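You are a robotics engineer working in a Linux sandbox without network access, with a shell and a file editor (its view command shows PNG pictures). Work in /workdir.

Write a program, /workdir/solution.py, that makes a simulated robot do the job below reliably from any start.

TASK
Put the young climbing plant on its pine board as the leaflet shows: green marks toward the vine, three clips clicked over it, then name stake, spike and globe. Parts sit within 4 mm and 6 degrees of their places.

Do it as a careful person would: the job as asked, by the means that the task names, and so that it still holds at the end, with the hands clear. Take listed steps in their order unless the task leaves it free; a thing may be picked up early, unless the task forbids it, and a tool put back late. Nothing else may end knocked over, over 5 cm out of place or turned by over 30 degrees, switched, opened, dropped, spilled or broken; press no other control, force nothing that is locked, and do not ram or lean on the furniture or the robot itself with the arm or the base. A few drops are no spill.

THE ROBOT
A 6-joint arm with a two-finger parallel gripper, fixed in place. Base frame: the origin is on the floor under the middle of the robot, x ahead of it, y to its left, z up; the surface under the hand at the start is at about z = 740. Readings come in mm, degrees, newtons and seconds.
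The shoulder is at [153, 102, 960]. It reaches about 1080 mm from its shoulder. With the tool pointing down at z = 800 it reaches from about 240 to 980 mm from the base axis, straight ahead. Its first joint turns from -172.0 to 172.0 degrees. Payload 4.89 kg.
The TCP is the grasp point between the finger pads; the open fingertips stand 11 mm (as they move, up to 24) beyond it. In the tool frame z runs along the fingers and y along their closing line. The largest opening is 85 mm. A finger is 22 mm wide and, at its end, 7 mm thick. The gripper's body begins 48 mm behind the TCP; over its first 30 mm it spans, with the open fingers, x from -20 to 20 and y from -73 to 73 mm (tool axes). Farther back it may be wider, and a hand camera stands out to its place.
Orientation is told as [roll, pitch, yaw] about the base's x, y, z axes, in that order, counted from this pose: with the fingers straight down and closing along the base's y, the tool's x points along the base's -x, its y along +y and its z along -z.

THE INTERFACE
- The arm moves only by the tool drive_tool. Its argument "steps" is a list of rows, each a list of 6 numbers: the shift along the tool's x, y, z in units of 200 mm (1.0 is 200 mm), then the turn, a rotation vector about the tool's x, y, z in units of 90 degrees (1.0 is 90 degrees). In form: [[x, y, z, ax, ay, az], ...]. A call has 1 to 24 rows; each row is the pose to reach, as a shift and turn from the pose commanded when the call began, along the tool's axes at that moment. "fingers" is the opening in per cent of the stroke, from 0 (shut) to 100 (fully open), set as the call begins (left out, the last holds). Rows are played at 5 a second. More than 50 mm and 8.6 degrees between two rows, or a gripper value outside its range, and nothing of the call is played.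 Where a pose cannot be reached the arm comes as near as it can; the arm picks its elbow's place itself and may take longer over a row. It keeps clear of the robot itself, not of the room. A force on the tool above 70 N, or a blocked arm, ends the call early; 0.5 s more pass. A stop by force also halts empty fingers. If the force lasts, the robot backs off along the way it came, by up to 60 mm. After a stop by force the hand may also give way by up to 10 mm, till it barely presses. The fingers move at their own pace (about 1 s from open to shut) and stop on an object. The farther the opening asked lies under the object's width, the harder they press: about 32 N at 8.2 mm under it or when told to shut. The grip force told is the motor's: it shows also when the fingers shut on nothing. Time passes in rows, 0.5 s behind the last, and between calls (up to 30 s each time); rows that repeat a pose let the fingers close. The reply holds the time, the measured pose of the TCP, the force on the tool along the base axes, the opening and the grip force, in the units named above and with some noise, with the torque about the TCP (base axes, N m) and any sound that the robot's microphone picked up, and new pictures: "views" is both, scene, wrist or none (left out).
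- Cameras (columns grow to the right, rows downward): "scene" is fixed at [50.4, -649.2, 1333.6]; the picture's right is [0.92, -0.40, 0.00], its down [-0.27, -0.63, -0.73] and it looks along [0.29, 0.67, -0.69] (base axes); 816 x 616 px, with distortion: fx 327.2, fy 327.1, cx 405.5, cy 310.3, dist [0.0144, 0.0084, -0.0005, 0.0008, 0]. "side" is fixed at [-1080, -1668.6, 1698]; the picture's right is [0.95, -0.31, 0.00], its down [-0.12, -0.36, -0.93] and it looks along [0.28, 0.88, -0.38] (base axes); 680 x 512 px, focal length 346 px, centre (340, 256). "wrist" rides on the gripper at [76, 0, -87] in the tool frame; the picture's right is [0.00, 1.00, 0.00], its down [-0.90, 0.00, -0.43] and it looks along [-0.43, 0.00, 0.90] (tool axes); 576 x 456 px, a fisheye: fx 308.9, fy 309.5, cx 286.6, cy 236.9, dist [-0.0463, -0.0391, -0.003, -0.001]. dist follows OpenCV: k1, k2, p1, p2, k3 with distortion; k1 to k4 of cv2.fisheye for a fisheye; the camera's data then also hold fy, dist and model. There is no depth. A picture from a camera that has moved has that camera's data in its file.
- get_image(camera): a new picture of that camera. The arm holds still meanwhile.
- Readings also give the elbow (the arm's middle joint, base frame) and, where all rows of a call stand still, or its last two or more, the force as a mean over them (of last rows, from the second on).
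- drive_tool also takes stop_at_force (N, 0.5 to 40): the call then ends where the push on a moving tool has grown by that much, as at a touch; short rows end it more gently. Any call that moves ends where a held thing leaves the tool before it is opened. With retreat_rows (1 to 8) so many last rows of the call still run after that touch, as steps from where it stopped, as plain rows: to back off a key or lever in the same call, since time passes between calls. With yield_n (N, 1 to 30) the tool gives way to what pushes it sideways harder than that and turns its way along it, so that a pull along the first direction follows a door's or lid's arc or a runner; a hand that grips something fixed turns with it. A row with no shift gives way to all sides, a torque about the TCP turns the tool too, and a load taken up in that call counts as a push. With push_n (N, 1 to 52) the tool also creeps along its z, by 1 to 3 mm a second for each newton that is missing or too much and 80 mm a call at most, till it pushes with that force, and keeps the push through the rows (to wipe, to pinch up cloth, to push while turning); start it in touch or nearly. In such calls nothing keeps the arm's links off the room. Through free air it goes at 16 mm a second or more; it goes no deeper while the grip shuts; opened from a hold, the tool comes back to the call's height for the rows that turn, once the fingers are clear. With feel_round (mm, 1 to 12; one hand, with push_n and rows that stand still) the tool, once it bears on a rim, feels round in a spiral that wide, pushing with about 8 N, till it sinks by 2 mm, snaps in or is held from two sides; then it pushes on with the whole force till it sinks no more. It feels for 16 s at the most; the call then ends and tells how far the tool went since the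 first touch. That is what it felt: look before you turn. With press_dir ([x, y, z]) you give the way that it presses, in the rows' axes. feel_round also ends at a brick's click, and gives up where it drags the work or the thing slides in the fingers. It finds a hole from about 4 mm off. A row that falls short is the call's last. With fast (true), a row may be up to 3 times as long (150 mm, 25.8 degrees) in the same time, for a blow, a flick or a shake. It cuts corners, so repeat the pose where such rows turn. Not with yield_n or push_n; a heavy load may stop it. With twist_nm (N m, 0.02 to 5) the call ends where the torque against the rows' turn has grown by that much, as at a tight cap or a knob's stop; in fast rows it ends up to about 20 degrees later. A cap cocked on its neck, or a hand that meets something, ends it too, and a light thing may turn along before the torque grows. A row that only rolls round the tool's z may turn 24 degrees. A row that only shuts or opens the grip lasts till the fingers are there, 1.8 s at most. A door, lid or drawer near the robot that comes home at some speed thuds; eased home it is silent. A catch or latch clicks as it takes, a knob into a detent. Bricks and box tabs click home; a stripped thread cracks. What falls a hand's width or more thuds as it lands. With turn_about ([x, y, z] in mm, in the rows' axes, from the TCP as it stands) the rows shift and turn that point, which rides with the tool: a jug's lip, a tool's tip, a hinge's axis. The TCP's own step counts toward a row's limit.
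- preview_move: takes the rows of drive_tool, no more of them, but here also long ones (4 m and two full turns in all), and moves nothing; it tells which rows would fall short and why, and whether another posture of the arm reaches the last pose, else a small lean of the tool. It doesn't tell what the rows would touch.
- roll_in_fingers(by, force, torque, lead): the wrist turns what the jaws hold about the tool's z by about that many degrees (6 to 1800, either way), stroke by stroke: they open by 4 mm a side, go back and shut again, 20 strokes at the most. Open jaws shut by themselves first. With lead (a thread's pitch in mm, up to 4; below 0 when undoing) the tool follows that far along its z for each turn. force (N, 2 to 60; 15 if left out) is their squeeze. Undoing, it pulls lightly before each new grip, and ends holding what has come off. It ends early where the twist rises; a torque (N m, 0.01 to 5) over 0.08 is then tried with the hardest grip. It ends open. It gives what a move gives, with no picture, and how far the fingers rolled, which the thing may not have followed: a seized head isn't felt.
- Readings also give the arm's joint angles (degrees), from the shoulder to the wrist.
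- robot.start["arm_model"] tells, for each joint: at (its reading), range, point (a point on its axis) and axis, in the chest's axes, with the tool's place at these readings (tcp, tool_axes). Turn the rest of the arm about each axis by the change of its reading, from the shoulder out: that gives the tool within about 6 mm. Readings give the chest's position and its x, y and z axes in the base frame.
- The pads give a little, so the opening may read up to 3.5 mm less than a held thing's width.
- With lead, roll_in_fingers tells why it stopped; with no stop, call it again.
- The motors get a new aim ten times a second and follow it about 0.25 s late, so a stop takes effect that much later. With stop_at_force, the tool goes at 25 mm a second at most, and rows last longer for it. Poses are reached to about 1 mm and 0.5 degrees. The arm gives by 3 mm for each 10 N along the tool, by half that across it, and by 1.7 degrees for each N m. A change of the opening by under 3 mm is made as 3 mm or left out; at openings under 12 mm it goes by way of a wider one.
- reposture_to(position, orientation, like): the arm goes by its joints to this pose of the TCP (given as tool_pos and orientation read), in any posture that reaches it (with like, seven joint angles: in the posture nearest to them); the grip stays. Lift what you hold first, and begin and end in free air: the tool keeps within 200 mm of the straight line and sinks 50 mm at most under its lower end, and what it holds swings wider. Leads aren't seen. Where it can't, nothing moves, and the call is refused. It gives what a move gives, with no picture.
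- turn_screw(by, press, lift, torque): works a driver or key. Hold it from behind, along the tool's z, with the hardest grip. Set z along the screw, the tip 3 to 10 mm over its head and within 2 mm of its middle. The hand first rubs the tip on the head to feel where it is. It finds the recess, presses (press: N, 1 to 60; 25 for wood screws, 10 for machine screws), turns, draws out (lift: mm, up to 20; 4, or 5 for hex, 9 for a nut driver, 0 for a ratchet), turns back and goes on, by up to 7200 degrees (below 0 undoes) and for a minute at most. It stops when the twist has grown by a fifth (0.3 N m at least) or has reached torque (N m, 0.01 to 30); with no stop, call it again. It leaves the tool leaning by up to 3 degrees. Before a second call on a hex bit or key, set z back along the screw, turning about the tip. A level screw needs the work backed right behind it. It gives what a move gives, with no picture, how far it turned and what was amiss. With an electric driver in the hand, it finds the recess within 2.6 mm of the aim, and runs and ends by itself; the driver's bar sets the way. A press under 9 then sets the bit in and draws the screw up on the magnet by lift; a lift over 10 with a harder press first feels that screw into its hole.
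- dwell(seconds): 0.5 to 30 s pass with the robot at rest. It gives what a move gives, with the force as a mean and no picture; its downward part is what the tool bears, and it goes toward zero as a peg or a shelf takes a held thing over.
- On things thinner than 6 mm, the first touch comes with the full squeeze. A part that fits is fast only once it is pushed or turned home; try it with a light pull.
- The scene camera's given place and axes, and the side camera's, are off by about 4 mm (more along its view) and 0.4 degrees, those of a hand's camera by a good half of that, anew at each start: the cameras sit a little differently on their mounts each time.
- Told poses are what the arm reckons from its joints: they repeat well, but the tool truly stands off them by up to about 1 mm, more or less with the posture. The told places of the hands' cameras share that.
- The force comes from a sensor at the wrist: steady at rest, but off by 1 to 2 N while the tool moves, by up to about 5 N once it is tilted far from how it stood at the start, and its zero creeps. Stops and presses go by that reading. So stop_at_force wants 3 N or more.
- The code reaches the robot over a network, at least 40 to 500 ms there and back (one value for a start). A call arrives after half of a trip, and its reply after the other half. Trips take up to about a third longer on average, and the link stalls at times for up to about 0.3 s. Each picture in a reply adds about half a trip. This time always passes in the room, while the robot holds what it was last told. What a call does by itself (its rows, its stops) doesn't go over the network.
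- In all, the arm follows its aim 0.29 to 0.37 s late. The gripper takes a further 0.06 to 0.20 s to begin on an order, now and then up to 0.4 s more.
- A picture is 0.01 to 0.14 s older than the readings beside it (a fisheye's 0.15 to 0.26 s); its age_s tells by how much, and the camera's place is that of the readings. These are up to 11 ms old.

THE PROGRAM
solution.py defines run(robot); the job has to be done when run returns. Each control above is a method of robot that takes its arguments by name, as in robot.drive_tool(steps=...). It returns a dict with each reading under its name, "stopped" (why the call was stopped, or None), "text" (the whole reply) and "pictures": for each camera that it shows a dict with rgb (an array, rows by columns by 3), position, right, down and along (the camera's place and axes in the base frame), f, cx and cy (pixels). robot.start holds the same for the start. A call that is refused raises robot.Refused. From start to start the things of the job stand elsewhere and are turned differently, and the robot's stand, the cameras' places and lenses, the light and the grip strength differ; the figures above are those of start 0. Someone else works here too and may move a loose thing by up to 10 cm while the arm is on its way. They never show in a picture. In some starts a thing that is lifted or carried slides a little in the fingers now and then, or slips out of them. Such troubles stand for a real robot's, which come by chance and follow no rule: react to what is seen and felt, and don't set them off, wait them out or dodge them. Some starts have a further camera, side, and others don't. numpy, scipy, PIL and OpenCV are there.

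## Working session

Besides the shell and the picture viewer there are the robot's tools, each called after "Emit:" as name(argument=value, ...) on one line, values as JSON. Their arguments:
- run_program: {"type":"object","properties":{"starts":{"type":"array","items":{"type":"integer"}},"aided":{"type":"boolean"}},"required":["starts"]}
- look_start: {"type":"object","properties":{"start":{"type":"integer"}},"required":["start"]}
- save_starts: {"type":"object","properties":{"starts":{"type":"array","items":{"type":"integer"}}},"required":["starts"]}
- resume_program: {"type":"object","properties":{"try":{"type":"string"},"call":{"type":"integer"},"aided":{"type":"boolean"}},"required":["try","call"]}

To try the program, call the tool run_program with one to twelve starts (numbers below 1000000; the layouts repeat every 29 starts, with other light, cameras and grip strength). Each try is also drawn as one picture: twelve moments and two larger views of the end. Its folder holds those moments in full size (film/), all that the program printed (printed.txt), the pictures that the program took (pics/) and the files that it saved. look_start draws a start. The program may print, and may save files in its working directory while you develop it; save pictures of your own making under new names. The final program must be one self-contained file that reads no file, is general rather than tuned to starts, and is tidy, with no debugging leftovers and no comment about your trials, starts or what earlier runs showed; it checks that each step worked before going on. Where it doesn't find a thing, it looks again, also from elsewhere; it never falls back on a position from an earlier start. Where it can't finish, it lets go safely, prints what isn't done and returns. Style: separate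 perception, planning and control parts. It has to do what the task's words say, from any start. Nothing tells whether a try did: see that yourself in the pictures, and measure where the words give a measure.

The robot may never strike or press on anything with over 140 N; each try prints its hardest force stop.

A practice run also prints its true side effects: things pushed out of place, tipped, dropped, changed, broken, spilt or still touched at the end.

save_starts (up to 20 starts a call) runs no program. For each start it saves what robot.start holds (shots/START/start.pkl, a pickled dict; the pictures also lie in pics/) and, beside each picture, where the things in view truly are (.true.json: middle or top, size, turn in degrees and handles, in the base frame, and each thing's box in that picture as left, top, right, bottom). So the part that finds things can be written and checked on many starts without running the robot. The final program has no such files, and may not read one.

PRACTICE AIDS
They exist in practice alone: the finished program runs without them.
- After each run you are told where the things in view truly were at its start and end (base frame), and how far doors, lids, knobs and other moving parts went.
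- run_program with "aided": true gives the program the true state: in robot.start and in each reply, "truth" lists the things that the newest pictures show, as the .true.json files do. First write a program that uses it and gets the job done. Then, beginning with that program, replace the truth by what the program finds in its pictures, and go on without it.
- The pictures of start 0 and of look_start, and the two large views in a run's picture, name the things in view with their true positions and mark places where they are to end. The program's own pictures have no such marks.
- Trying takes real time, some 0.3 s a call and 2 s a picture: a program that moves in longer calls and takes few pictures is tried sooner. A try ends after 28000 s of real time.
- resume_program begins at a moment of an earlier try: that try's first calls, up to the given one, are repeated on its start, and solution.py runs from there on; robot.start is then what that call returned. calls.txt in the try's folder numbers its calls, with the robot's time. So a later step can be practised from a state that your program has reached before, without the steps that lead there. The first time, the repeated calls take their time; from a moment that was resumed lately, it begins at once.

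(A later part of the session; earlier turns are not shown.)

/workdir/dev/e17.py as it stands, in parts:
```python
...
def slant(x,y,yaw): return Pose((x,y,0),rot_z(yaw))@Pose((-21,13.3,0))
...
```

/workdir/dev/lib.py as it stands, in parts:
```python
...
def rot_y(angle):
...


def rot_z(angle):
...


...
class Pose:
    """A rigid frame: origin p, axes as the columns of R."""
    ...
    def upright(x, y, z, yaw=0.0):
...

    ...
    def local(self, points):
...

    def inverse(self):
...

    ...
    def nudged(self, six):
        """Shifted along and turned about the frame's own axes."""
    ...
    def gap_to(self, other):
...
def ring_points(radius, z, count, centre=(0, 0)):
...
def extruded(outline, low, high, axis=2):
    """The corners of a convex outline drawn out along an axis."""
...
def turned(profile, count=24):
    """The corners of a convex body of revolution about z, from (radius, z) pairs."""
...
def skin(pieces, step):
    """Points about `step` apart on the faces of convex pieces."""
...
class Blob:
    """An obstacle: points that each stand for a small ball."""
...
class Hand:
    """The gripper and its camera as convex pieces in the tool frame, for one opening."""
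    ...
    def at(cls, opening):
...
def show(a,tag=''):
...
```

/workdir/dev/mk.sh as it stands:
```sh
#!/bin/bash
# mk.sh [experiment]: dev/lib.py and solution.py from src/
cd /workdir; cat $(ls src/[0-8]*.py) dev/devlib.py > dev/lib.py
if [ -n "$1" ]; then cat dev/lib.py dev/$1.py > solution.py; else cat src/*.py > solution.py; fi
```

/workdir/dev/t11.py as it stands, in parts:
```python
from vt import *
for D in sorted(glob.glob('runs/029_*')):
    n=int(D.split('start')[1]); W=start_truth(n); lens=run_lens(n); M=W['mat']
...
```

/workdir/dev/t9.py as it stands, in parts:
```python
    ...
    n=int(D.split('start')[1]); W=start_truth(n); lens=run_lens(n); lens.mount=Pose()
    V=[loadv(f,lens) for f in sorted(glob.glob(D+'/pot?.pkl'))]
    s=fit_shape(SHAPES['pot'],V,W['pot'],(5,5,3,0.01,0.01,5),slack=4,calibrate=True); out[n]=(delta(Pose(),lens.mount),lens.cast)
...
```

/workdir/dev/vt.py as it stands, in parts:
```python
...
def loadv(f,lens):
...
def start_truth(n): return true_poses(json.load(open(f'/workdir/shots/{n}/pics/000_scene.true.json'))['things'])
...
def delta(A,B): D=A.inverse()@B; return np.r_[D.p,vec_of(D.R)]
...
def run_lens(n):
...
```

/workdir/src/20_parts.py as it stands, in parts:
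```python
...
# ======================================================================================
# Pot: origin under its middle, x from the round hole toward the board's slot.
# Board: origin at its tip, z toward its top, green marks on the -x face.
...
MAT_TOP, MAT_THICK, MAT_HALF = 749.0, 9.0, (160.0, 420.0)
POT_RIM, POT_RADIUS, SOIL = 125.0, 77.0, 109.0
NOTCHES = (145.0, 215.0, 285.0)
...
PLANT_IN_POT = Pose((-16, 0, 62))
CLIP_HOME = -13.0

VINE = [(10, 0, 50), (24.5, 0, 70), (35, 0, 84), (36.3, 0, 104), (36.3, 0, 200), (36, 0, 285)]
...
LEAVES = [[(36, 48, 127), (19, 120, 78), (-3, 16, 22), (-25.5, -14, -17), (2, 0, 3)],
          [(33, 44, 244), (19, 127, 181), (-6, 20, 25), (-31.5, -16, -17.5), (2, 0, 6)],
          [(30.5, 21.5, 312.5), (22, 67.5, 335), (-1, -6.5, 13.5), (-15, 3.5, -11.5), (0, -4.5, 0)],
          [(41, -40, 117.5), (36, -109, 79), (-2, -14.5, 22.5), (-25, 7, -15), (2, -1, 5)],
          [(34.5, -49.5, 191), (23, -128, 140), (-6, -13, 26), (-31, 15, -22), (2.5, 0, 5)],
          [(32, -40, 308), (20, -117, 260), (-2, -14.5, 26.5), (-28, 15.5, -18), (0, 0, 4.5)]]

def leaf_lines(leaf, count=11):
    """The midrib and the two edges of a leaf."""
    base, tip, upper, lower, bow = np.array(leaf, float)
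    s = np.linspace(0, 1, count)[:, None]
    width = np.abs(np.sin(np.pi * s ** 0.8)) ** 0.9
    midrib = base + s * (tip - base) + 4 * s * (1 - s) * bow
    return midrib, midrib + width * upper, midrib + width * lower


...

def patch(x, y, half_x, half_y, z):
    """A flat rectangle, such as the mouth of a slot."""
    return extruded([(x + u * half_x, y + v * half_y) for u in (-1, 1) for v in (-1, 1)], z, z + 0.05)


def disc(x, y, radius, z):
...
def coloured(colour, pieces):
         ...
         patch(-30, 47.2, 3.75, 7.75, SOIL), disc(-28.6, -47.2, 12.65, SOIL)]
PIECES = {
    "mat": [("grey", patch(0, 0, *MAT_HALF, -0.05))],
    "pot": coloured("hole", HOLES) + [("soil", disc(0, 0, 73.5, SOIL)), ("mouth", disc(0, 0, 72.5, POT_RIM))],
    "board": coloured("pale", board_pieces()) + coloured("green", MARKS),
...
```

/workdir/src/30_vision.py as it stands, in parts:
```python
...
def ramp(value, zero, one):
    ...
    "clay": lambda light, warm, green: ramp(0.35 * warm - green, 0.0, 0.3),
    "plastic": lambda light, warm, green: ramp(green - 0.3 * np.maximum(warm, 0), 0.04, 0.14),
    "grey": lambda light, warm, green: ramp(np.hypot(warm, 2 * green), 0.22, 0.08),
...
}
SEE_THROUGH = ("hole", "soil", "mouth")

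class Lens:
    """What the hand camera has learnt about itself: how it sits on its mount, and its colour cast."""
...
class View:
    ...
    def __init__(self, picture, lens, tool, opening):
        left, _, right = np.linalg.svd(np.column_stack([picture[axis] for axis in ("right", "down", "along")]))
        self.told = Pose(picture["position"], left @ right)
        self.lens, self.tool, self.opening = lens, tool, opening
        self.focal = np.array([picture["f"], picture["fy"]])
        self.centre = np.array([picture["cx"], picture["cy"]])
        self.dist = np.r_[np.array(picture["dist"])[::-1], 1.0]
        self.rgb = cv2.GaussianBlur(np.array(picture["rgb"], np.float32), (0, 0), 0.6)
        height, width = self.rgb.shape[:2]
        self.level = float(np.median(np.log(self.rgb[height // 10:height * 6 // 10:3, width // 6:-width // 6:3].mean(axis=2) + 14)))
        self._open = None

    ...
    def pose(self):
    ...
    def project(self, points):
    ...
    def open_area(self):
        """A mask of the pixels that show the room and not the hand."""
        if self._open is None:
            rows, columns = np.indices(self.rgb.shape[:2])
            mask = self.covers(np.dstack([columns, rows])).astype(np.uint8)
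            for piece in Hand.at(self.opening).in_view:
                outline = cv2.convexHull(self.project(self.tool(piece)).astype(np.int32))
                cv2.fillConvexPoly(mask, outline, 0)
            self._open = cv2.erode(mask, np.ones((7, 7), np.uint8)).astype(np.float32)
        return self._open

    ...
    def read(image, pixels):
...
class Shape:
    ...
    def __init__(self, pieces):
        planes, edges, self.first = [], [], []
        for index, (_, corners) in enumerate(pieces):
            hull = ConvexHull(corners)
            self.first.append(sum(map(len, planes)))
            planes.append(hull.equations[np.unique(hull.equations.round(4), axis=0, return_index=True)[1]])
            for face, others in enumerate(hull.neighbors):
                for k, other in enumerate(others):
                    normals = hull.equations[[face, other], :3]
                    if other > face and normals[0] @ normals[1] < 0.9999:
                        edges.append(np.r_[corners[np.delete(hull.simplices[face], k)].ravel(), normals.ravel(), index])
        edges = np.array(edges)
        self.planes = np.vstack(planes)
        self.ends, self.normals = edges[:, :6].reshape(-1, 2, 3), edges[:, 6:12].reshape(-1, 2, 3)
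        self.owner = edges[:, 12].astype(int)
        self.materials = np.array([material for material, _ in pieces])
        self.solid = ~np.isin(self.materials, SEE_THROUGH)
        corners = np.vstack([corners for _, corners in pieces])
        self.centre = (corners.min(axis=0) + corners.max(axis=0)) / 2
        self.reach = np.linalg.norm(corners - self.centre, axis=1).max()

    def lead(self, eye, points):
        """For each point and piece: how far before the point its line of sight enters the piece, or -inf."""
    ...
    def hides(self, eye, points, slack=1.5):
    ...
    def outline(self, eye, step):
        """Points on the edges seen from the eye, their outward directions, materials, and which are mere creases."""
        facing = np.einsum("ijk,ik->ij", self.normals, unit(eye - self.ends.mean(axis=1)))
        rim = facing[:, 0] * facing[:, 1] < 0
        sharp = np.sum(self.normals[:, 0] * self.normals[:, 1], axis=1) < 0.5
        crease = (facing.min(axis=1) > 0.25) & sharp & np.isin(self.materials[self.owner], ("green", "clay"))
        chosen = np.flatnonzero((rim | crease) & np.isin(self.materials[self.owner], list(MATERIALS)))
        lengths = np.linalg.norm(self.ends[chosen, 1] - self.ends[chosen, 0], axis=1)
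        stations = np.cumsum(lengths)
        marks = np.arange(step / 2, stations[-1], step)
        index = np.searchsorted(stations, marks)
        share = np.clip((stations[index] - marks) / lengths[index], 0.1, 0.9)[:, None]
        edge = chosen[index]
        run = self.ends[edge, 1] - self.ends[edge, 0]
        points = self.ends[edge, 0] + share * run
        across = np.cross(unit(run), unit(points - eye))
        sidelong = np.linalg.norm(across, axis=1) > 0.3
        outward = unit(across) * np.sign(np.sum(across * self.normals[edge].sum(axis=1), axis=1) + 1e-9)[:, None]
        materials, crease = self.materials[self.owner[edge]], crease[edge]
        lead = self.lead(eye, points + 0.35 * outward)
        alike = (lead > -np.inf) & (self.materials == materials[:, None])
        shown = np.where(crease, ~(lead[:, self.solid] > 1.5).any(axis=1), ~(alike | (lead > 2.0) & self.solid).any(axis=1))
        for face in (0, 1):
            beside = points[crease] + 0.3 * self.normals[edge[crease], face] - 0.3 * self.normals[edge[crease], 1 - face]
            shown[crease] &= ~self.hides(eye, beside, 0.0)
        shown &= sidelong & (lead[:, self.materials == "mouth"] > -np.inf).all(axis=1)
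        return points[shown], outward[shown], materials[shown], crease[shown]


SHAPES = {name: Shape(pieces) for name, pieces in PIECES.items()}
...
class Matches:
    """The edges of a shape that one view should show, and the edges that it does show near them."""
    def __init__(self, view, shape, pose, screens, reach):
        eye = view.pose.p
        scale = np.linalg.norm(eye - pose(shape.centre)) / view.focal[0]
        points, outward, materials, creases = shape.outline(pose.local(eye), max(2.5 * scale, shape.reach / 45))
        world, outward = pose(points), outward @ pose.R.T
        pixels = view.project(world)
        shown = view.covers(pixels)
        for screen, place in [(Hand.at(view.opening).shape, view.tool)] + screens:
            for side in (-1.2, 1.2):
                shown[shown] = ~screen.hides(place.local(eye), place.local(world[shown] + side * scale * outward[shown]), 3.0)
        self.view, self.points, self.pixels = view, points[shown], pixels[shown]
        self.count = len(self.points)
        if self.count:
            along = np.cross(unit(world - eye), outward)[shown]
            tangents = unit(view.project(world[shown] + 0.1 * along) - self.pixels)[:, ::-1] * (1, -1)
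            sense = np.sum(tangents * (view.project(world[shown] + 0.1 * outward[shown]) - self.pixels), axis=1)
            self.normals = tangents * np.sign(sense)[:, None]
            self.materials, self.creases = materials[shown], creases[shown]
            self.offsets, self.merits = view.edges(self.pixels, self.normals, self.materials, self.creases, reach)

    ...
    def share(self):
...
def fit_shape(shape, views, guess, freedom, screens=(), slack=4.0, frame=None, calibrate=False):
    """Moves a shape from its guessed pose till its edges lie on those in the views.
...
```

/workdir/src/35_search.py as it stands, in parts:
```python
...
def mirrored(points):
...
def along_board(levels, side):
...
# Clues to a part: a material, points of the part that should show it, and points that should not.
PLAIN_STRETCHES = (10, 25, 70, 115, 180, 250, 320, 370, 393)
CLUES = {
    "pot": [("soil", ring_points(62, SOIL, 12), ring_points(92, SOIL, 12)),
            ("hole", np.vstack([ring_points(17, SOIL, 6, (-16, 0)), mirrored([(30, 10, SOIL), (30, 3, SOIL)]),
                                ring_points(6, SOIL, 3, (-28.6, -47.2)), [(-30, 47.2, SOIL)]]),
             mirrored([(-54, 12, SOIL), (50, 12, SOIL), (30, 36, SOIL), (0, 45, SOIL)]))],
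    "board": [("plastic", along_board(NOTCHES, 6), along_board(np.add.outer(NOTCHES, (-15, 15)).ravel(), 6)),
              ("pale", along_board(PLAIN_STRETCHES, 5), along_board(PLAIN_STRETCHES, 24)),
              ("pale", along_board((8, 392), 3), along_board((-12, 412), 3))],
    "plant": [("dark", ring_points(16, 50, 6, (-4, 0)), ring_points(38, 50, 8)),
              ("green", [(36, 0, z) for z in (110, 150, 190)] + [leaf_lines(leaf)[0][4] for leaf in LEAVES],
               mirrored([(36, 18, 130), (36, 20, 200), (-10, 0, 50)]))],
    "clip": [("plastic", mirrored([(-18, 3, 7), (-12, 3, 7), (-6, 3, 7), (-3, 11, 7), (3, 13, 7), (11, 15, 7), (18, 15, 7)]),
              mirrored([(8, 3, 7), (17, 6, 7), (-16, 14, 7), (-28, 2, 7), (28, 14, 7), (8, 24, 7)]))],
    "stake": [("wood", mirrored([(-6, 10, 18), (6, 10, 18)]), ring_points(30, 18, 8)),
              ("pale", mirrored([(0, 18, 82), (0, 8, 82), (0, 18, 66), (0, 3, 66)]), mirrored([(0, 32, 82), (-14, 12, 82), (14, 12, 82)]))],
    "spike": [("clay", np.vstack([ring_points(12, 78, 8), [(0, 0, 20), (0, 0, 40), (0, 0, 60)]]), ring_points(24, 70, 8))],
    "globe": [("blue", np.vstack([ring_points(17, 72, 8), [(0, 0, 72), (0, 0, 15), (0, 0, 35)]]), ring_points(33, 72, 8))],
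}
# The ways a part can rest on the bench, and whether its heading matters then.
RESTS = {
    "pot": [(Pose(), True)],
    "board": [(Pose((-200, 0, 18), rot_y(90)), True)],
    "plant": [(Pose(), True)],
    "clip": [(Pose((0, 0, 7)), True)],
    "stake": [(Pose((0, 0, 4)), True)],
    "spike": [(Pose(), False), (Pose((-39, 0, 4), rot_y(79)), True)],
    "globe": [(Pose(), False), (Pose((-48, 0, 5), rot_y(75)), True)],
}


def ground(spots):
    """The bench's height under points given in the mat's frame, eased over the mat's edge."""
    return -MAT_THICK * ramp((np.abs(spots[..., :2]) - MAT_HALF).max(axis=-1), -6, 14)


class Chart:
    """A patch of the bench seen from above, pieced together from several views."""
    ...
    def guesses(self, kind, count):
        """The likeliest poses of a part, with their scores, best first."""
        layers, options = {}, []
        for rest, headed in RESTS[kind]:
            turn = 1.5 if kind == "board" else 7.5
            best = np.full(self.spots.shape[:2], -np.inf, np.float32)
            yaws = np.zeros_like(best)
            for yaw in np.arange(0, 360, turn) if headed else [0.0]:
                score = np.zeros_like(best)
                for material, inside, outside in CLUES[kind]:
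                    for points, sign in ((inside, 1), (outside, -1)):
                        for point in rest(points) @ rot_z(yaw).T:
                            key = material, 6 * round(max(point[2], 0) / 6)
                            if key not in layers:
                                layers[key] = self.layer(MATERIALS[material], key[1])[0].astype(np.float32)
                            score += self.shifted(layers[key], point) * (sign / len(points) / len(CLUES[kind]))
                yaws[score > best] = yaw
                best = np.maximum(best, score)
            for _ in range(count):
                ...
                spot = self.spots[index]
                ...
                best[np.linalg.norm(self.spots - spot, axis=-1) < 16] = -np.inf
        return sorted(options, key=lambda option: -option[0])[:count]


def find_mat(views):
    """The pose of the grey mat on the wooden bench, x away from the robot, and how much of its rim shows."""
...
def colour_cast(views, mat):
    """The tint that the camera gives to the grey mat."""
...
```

```bash
cd /workdir && cat > dev/t14.py <<'E'
from vt import *
for n in (0,5,9,13,14,17,18,21,28):
    D=f'runs/029_start{n}' if n else 'runs/020_start0'; lens=run_lens(n)
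    V=[loadv(f,lens) for f in sorted(glob.glob(D+'/*.pkl'))]
    N=Pose((76,0,-86.5),rot_y(-25.5)@rot_z(90))
    T=np.array([delta(N,v.tool.inverse()@v.told) for v in V]); U=np.array([delta(N,v.tool.inverse()@v.pose) for v in V])
    print(n,T.mean(0),T.std(0),U.mean(0))
E
python3 dev/t14.py
```

```text
0 [ 0.32  0.17  0.01  0.04 -0.01 -0.04] [0.25 0.4  0.25 0.03 0.06 0.02] [-1.89  1.08  3.97 -0.05 -0.03 -0.14]
5 [-0.3  -0.27  0.22  0.04 -0.    0.  ] [0.34 0.32 0.36 0.03 0.05 0.04] [ 0.65  0.97  2.36 -0.21  0.02  0.15]
9 [-0.4  -0.24  0.19  0.01 -0.07 -0.04] [0.24 0.2  0.23 0.05 0.04 0.04] [ 0.28  2.15  1.2  -0.44  0.12 -0.1 ]
13 [-0.33  0.32  0.28 -0.04  0.01  0.01] [0.17 0.37 0.24 0.03 0.05 0.04] [-0.9   1.38 -3.34  0.02 -0.14 -0.01]
14 [ 0.18  0.48  0.5  -0.09 -0.06  0.03] [0.35 0.26 0.19 0.05 0.08 0.05] [-0.83  1.8   2.1  -0.29 -0.22  0.34]
17 [-0.07  0.58  0.45  0.07  0.01 -0.05] [0.34 0.31 0.25 0.04 0.06 0.05] [ 0.44 -2.04  3.79 -0.04  0.32 -0.27]
18 [-0.48  0.14  0.34 -0.06  0.02  0.06] [0.29 0.37 0.24 0.04 0.06 0.04] [-1.51  0.43 -1.16 -0.32  0.08  0.06]
21 [-0.38  0.26  0.29  0.02 -0.    0.05] [0.22 0.32 0.24 0.04 0.04 0.03] [-0.02  0.61  1.25 -0.12 -0.13  0.02]
28 [-0.26  0.51  0.6  -0.02 -0.02 -0.03] [0.3  0.4  0.2  0.04 0.05 0.07] [-0.88  1.62  2.11 -0.15 -0.06 -0.17]
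```

```bash
cd /workdir && python3 - <<'E'
s=open('src/20_parts.py').read()
s=s.replace('''# Pot: origin under its middle''','''# Mat: origin in the middle of its top, x away from the robot; it carries wooden holders.
# Pot: origin under its middle''')
s=s.replace('''CLIP_HOME = -13.0
''','''STAKE_IN_POT = Pose((-30, 47.2, 75))
SPIKE_IN_POT = Pose((-28.6, -47.2, 55))
GLOBE_IN_SPIKE = Pose((0, 0, 40))
STAKE_IN_HOLDER = Pose((-91, -350, 4))
CLIP_HOME = -13.0
CLIPS = ("clip 1", "clip 2", "clip 3")
PARTS = ("pot", "board", "plant") + CLIPS + ("stake", "spike", "globe")
''')
s=s.replace('''def leaf_lines(leaf''','''def kind_of(name):
    return name.split()[0]


def leaf_lines(leaf''')
s=s.replace('''def patch(x, y, half_x, half_y, z):
    """A flat rectangle, such as the mouth of a slot."""
    return extruded([(x + u * half_x, y + v * half_y) for u in (-1, 1) for v in (-1, 1)], z, z + 0.05)
''','''def pot_walls():
    profile = [(75, 0, SOIL), (76, 0, SOIL), (72.5, 0, POT_RIM - 2), (72.5, 0, POT_RIM), (POT_RADIUS, 0, POT_RIM)]
    ribs = [np.array(profile) @ rot_z(yaw).T for yaw in range(0, 361, 15)]
    return [turned([(60, 0), (72, SOIL)])] + [np.vstack(pair) for pair in zip(ribs, ribs[1:])]


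def patch(x, y, half_x, half_y, z, height=0.05):
    """A flat rectangle, such as the mouth of a slot, or a block."""
    return extruded([(x + u * half_x, y + v * half_y) for u in (-1, 1) for v in (-1, 1)], z, z + height)
''')
s=s.replace('''PIECES = {
''','''HOLDERS = [patch(-110, 90, 24, 6, 0, 12), patch(-110, 330, 24, 6, 0, 12), patch(-91, -350, 12, 17, 0, 22),
           turned([(31.5, 0), (31.5, 20)]) + (31, 251, 0), turned([(17, 0), (17, 34)]) + (40, -190, 0),
           turned([(14.5, 0), (14.5, 30)]) + (40, -291, 0)]
PIECES = {
    "holders": coloured("wood", HOLDERS),
''')
s=s.replace('''[("soil", disc(0, 0, 73.5, SOIL)), ("mouth", disc(0, 0, 72.5, POT_RIM))],''','''[("soil", disc(0, 0, 73.5, SOIL))] + coloured("wall", pot_walls()),''')
s+='''HOLDER_BLOBS = [Blob(skin([holder], 6.0), 1.0) for holder in HOLDERS]
'''
open('src/20_parts.py','w').write(s)
s=open('src/30_vision.py').read()
s=s.replace('SEE_THROUGH = ("hole", "soil", "mouth")','SEE_THROUGH = ("hole", "soil")')
s=s.replace('''        shown &= sidelong & (lead[:, self.materials == "mouth"] > -np.inf).all(axis=1)
''','''        shown &= sidelong
''')
s=s.replace('''        self.lens, self.tool, self.opening = lens, tool, opening
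''','''        self.lens, self.tool, self.opening = lens, tool, opening
        self.screens = [(Hand.at(opening).shape, tool)]
''')
s=s.replace('''[(Hand.at(view.opening).shape, view.tool)] + screens''','''view.screens + screens''')
s=s.replace('''            for piece in Hand.at(self.opening).in_view:
                outline = cv2.convexHull(self.project(self.tool(piece)).astype(np.int32))
                cv2.fillConvexPoly(mask, outline, 0)
''','''            for shape, place in self.screens:
                for corners in shape.corners:
                    cv2.fillConvexPoly(mask, cv2.convexHull(self.project(place(corners)).astype(np.int32)), 0)
''')
s=s.replace('''show the room and not the hand."""''','''show the room, and not the hand or what it holds."""''')
s=s.replace('''        corners = np.vstack([corners for _, corners in pieces])
        self.centre''','''        self.corners = [corners for _, corners in pieces]
        corners = np.vstack(self.corners)
        self.centre''')
s=s.replace('''    "plastic":''','''    "red": lambda light, warm, green: ramp(0.1 * warm - green, 0.0, 0.13),
    "plastic":''')
open('src/30_vision.py','w').write(s)
s=open('src/35_search.py').read()
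a=s.index('PLAIN_STRETCHES ='); b=s.index('def ground(')
s=s[:a]+'''PLAIN_STRETCHES = (10, 25, 70, 115, 180, 250, 320, 370, 393)
SPIKE_CORE = [(0, 0, z) for z in (12, 26, 40, 58, 66, 74)]
CLUES = {
    "pot": [("soil", ring_points(62, SOIL, 12), ring_points(92, SOIL, 12)),
            ("hole", np.vstack([ring_points(17, SOIL, 6, (-16, 0)), mirrored([(30, 10, SOIL), (30, 3, SOIL)]),
                                ring_points(6, SOIL, 3, (-28.6, -47.2)), [(-30, 47.2, SOIL)]]),
             mirrored([(-54, 12, SOIL), (50, 12, SOIL), (30, 36, SOIL), (0, 45, SOIL)]))],
    "board": [("plastic", along_board(NOTCHES, 6), along_board(np.add.outer(NOTCHES, (-15, 15)).ravel(), 6)),
              ("pale", along_board(PLAIN_STRETCHES, 5), along_board(PLAIN_STRETCHES, 24)),
              ("pale", along_board((8, 392), 3), along_board((-12, 412), 3))],
    "plant": [("dark", ring_points(16, 50, 6, (-4, 0)), ring_points(38, 50, 8)),
              ("green", [(36, 0, z) for z in (110, 150, 190)] + [leaf_lines(leaf)[0][4] for leaf in LEAVES],
               mirrored([(36, 18, 130), (36, 20, 200), (-10, 0, 50)]))],
    "clip": [("plastic", mirrored([(-18, 3, 7), (-12, 3, 7), (-6, 3, 7), (-3, 11, 7), (3, 13, 7), (11, 15, 7), (18, 15, 7)]),
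              mirrored([(8, 3, 7), (17, 6, 7), (-16, 14, 7), (-28, 2, 7), (28, 14, 7), (8, 24, 7)]))],
    "stake": [("pale", mirrored([(0, 19, 84), (0, 19, 64), (0, 8, 84), (0, 2, 50), (0, 2, 30), (0, 2, 10)]),
               mirrored([(0, 30, 74), (0, 12, 95), (0, 16, 52), (0, 13, 30), (0, 12, 8), (0, 2, -7)]))],
    "spike": [("clay", np.vstack([ring_points(12, 78, 8), SPIKE_CORE[:3]]), ring_points(24, 70, 8)),
              ("hole", ring_points(3, 78, 3), ring_points(12.5, 78, 8))],
    "lying spike": [(material, SPIKE_CORE + [(0, 9, 66), (0, -9, 66)],
                     mirrored([(0, 14, 12), (0, 19, 40), (0, 23, 66), (0, 5, 87)])) for material in ("clay", "red")],
    "globe": [("blue", np.vstack([ring_points(17, 72, 8), [(0, 0, 72), (0, 0, 15), (0, 0, 35)]]), ring_points(33, 72, 8))],
}
# The ways a part can rest on the bench: its pose, the steps of heading worth trying, and its clues.
RESTS = {
    "pot": [(Pose(), 7.5, CLUES["pot"])],
    "board": [(Pose((-200, 0, 18), rot_y(90)), 2.0, CLUES["board"])],
    "plant": [(Pose(), 6.0, CLUES["plant"])],
    "clip": [(Pose((0, 0, 7)), 7.5, CLUES["clip"])],
    "stake": [(Pose((-44, 0, 1), rot_y(90)), 6.0, CLUES["stake"])],
    "spike": [(Pose(), 360, CLUES["spike"]), (Pose((-39, 0, 4), rot_y(79)), 7.5, CLUES["lying spike"])],
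    "globe": [(Pose(), 360, CLUES["globe"]), (Pose((-48, 0, 5), rot_y(75)), 7.5, CLUES["globe"])],
}


'''+s[b:]
s=s.replace('''        for rest, headed in RESTS[kind]:
            turn = 1.5 if kind == "board" else 7.5
''','''        for rest, turn, clues in RESTS[kind]:
''')
s=s.replace('np.arange(0, 360, turn) if headed else [0.0]','np.arange(0, 360, turn)').replace('in CLUES[kind]:','in clues:').replace('len(CLUES[kind])','len(clues)')
s=s.replace('''        return sorted(options, key=lambda option: -option[0])[:count]''','''        return sorted(options, key=lambda option: -option[0])''')
s=s.replace('"""The likeliest poses of a part, with their scores, best first."""','"""The likeliest poses of a part for each way it can rest, with their scores, best first."""')
open('src/35_search.py','w').write(s)
E
cat > src/37_scene.py <<'E'


# ======================================================================================
# Perception: what is believed of the parts
# ======================================================================================

# The share of a part's edges that a picture has to show.
CONVINCING = {"pot": 0.5, "board": 0.45, "plant": 0.42, "clip": 0.55, "stake": 0.4, "spike": 0.55, "globe": 0.55}


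def convincing(name, sighting):
    """Whether the newest view of a sighting bears it out."""
    return sighting.counts[-1] >= 12 and sighting.shares[-1] >= CONVINCING[kind_of(name)]


class Scene:
    """The believed poses of the mat and the parts, and of the part in the hand."""

    def __init__(self):
        self.mat = None
        self.poses = {}
        self.potted = []
        self.held, self.hold = None, None

    def screens(self, name=None):
        """The things that may hide a part."""
        things = [(SHAPES[kind_of(other)], pose) for other, pose in self.poses.items() if other != name]
        return things + [(SHAPES["holders"], self.mat)]

    def in_sight(self, name, eye, target):
        return not any(shape.hides(pose.local(eye), pose.local([target]))[0] for shape, pose in self.screens(name))

    def centre(self, name):
        return self.poses[name](SHAPES[kind_of(name)].centre)

    def place(self, name, pose):
        """Notes a part's pose; the pot takes along what stands in it."""
        if name == "pot":
            for other in self.potted:
                self.poses[other] = pose @ self.poses["pot"].inverse() @ self.poses[other]
        self.poses[name] = pose

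    def fit(self, name, views, guess, freedom, slack=4.0, frame=None, calibrate=False):
        return fit_shape(SHAPES[kind_of(name)], views, guess, freedom, self.screens(name), slack, frame, calibrate)

    def fit_resting(self, name, views, guess, slack=5.0):
        """Fits a part that rests on the bench, level if that explains the views, else at any slant."""
        kind = kind_of(name)
        centre = guess(SHAPES[kind].centre)
        level = self._levelled(kind, guess)
        best = self.fit(name, views, level, (8, 8, 0.5, 0.5, 0.5, 8), slack, Pose(centre))
        beside = (np.abs(self.mat.local(centre)[:2]) - MAT_HALF).max()
        if kind != "pot" and (best.share < 0.8 or beside > -25 or guess.tilt > 2):
            for start in (guess, best.pose):
                other = self.fit(name, views, start, (8, 8, 4, 10, 10, 8), slack, Pose(centre))
                best = other if other.share > best.share + 0.03 else best
        return best

    def _levelled(self, kind, guess):
        """The nearest pose in which a part stands square on the mat or the bench."""
        if guess.tilt > 30 or kind == "stake":
            return guess
        on_mat = (np.abs(self.mat.local(guess.p)[:2]) - MAT_HALF).max() < 0
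        return Pose.upright(*guess.p[:2], MAT_TOP - MAT_THICK * (not on_mat) + RESTS[kind][0][0].p[2], guess.yaw)

    def track(self, name, views, slack=5.0):
        """Refits a part near its believed pose. False where the newest view doesn't show it there."""
        guess = self.poses[name]
        if name in self.potted:
            freedom = (1.5, 1.5, 0.5, 1.0, 1.0, 2.5) if name == "board" else (2.5, 2.5, 2.5, 3, 3, 5)
            sighting = self.fit(name, views, guess, freedom, slack)
        else:
            sighting = self.fit_resting(name, views, guess, slack)
        if convincing(name, sighting):
            self.place(name, sighting.pose)
        return convincing(name, sighting)

    def find(self, name, views, near=None):
        """Searches the whole bench, or the surroundings of a point, for a part."""
        kind = kind_of(name)
        middle, half = ((35, 0), (225, 560)) if near is None else (self.mat.local(near)[:2], (170, 170))
        reach = SHAPES[kind].reach
        chart = Chart(views, self.mat, middle, np.add(half, 0 if near is None else reach), 2.5)
        guesses = [(score, guess) for score, guess in chart.guesses(kind, 8 if kind == "clip" else 3) if score > 0.25]
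        if kind == "stake":
            guesses.insert(0, (0.6, self.mat @ STAKE_IN_HOLDER))
        if name == "pot" and self.potted:
            guesses += [(score, Pose(guess.p, self.poses["pot"].R)) for score, guess in guesses]
        best = (0.0, None)
        for score, guess in guesses:
            if score + 1 > best[0] and not self._taken(name, guess):
                sighting = self.fit_resting(name, views, guess, 7.0)
                if sighting.count >= 15 and sighting.share >= CONVINCING[kind] and not self._taken(name, sighting.pose):
                    best = max(best, (score + sighting.share, sighting.pose), key=lambda option: option[0])
            if best[0] > 1.5:
                break
        if best[1] is not None:
            self.place(name, best[1])
        return best[1] is not None

    def _taken(self, name, pose):
        """Whether another part is already known to be there."""
        centre = pose(SHAPES[kind_of(name)].centre)
        return any(np.linalg.norm(self.centre(other) - centre) < 18 for other in self.poses if other != name)

    def follow(self, view, but=None):
        """Looks for the loose parts that are no longer where this view should show them."""
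        for name in [name for name in self.poses if name != but and name not in self.potted]:
            matches = Matches(view, SHAPES[kind_of(name)], self.poses[name], self.screens(name), 3)
            near = np.linalg.norm(self.centre(name) - view.pose.p) < 450
            if near and matches.count >= 25 and matches.share() < 0.3 and not self.track(name, [view]):
                self.find(name, [view], self.centre(name))

    def weigh(self, view):
        """Fits the part in the hand. False where the view doesn't show it there."""
        shape, guess = SHAPES[kind_of(self.held)], view.tool @ self.hold
        frame = view.tool @ Pose((0, 0, 14))
        best = fit_shape(shape, [view], guess, (1.5, 0.4, 1.5, 0.7, 1.5, 0.7), slack=2.5, frame=frame)
        if best.share < 0.7:
            for tilt in (0, -8, 8):
                start = frame.nudged((0, 0, 0, 0, tilt, 0)) @ frame.inverse() @ guess
                other = fit_shape(shape, [view], start, (8, 0.6, 8, 2, 12, 2), slack=9.0, frame=frame)
                best = other if other.share > best.share + 0.08 else best
        if convincing(self.held, best):
            self.hold = view.tool.inverse() @ best.pose
        view.screens.append((shape, view.tool @ self.hold))
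        return convincing(self.held, best)
E
dev/mk.sh; cat > dev/t12.py <<'E'
from vt import *
for D in sorted(glob.glob('runs/029_*')):
    n=int(D.split('start')[1]); W=start_truth(n); lens=Lens(); sc=Scene()
    if len(sys.argv)>1 and str(n) not in sys.argv[1:]: continue
    O=[loadv(D+'/o0.pkl',lens)]; t=time.time(); M,_=find_mat(O); lens.cast=colour_cast(O,M)
    S=[loadv(f,lens) for f in sorted(glob.glob(D+'/s?.pkl'))]
    sc.mat=fit_shape(SHAPES['mat'],S,M,(15,15,.01,.01,.01,2),slack=12).pose; lens.cast=colour_cast(S,sc.mat)
    out=[]
    for name in PARTS:
        t=time.time(); kind=kind_of(name); c=SHAPES[kind].centre
        if not sc.find(name,S): out.append(f'{name} NONE'); continue
        P=sc.poses[name]; k=min((k for k in W if k.startswith(kind)),key=lambda k:np.linalg.norm(W[k](c)-P(c)))
        s=sc.fit(name,S,P,[.01]*6,0.0)
        out.append(f'{name} {np.linalg.norm(W[k](c)-P(c)):.0f}mm {(W[k].gap_to(P)[1] if kind not in ("spike","globe") else P.tilt):.0f}d {s.share:.2f} {time.time()-t:.0f}s')
    print(n,' | '.join(out))
    V=[loadv(f,lens) for f in sorted(glob.glob(D+'/pot?.pkl'))]
    s=sc.fit('pot',V,sc.poses['pot'],(5,5,1,0.01,0.01,5),calibrate=True); print('    pot',delta(W['pot'],s.pose),s.shares,delta(run_lens(n).mount,lens.mount))
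E
python3 dev/t12.py
```

```text
13 pot 3mm 0d 0.90 1s | board 3mm 1d 0.93 4s | plant 3mm 1d 0.88 2s | clip 1 6mm 2d 0.86 1s | clip 2 3mm 2d 0.83 1s | clip 3 1mm 0d 0.88 1s | stake 2mm 5d 0.92 1s | spike 4mm 1d 0.76 3s | globe 4mm 1d 0.96 1s
    pot [ 0.05 -0.17 -0.17 -0.   -0.06  0.15] [0.98 0.95 0.83 0.97 0.76] [-0.03  0.1   0.    0.03  0.01 -0.05]
14 pot 2mm 1d 0.95 1s | board 2mm 0d 0.96 5s | plant 2mm 1d 0.87 2s | clip 1 2mm 1d 0.86 1s | clip 2 2mm 1d 0.83 1s | clip 3 2mm 1d 0.79 1s | stake 9mm 1d 0.84 2s | spike 4mm 92d 0.68 3s | globe 2mm 1d 0.92 1s
    pot [ 0.82 -1.    0.35 -0.22  0.2   0.07] [0.99 0.97 0.96 0.98 0.87] [ 0.29  0.55  0.    0.13 -0.07 -0.18]
17 pot 5mm 0d 0.93 1s | board 3mm 1d 0.94 6s | plant 4mm 2d 0.83 2s | clip 1 4mm 4d 0.91 1s | clip 2 3mm 0d 0.87 1s | clip 3 4mm 0d 0.87 1s | stake 4mm 2d 0.94 1s | spike 4mm 1d 0.95 2s | globe 5mm 0d 1.00 2s
    pot [ 1.29 -0.6   0.58 -0.16 -0.14  0.21] [0.97 0.97 0.92 0.96 0.92] [ 0.03 -0.25 -0.06 -0.07 -0.01 -0.14]
18 pot 2mm 1d 0.94 1s | board 2mm 0d 0.95 5s | plant 0mm 1d 0.88 2s | clip 1 2mm 1d 0.83 1s | clip 2 3mm 0d 0.84 1s | clip 3 4mm 7d 0.86 1s | stake 8mm 1d 0.92 1s | spike 3mm 1d 0.96 1s | globe 4mm 0d 0.94 1s
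    pot [ 0.29  1.11  0.51  0.41 -0.24 -0.61] [0.98 0.95 0.87 0.97 0.91] [ 0.09  1.25 -0.06  0.31 -0.01 -0.1 ]
21 pot 2mm 0d 0.96 1s | board 2mm 0d 0.95 5s | plant 2mm 1d 0.88 1s | clip 1 2mm 1d 0.84 1s | clip 2 2mm 1d 0.86 1s | clip 3 2mm 3d 0.79 1s | stake 3mm 2d 0.95 1s | spike 2mm 1d 0.93 1s | globe 3mm 1d 0.95 1s
    pot [-0.34  0.71  0.06  0.34 -0.01 -0.41] [0.97 0.92 0.98] [-0.03  0.21 -0.05  0.05 -0.    0.27]
28 pot 2mm 0d 0.95 1s | board 2mm 0d 0.96 4s | plant 2mm 1d 0.87 1s | clip 1 3mm 1d 0.84 0s | clip 2 2mm 0d 0.86 1s | clip 3 2mm 0d 0.85 0s | stake 3mm 3d 0.90 0s | spike 2mm 0d 0.83 1s | globe 2mm 0d 0.95 1s
    pot [-0.22 -0.56  0.6   0.19 -0.34  0.1 ] [0.99 0.97 0.93 0.94 0.86] [-0.2   0.21 -0.08  0.05  0.04  0.31]
5 pot 5mm 0d 0.93 1s | board 4mm 0d 0.95 3s | plant 3mm 0d 0.86 1s | clip 1 5mm 0d 0.87 1s | clip 2 4mm 1d 0.90 1s | clip 3 5mm 20d 0.80 1s | stake 7mm 2d 0.95 1s | spike 5mm 1d 0.97 1s | globe 7mm 1d 0.97 2s
    pot [-1.24 -0.14 -0.08 -0.29  0.12  0.12] [0.98 0.95 0.91 0.99] [ 0.21  0.1   0.03  0.03 -0.04 -0.24]
9 pot 7mm 0d 0.93 1s | board 6mm 0d 0.96 4s | plant 5mm 1d 0.85 1s | clip 1 6mm 1d 0.82 1s | clip 2 6mm 0d 0.81 1s | clip 3 6mm 1d 0.80 1s | stake 8mm 3d 0.95 1s | spike 6mm 0d 0.87 1s | globe 7mm 0d 0.99 1s
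    pot [ 1.38 -0.3   0.13 -0.13 -0.2  -0.01] [0.99 0.98 0.88 0.96 0.89] [ 0.12  0.55 -0.03  0.14 -0.03 -0.05]
```

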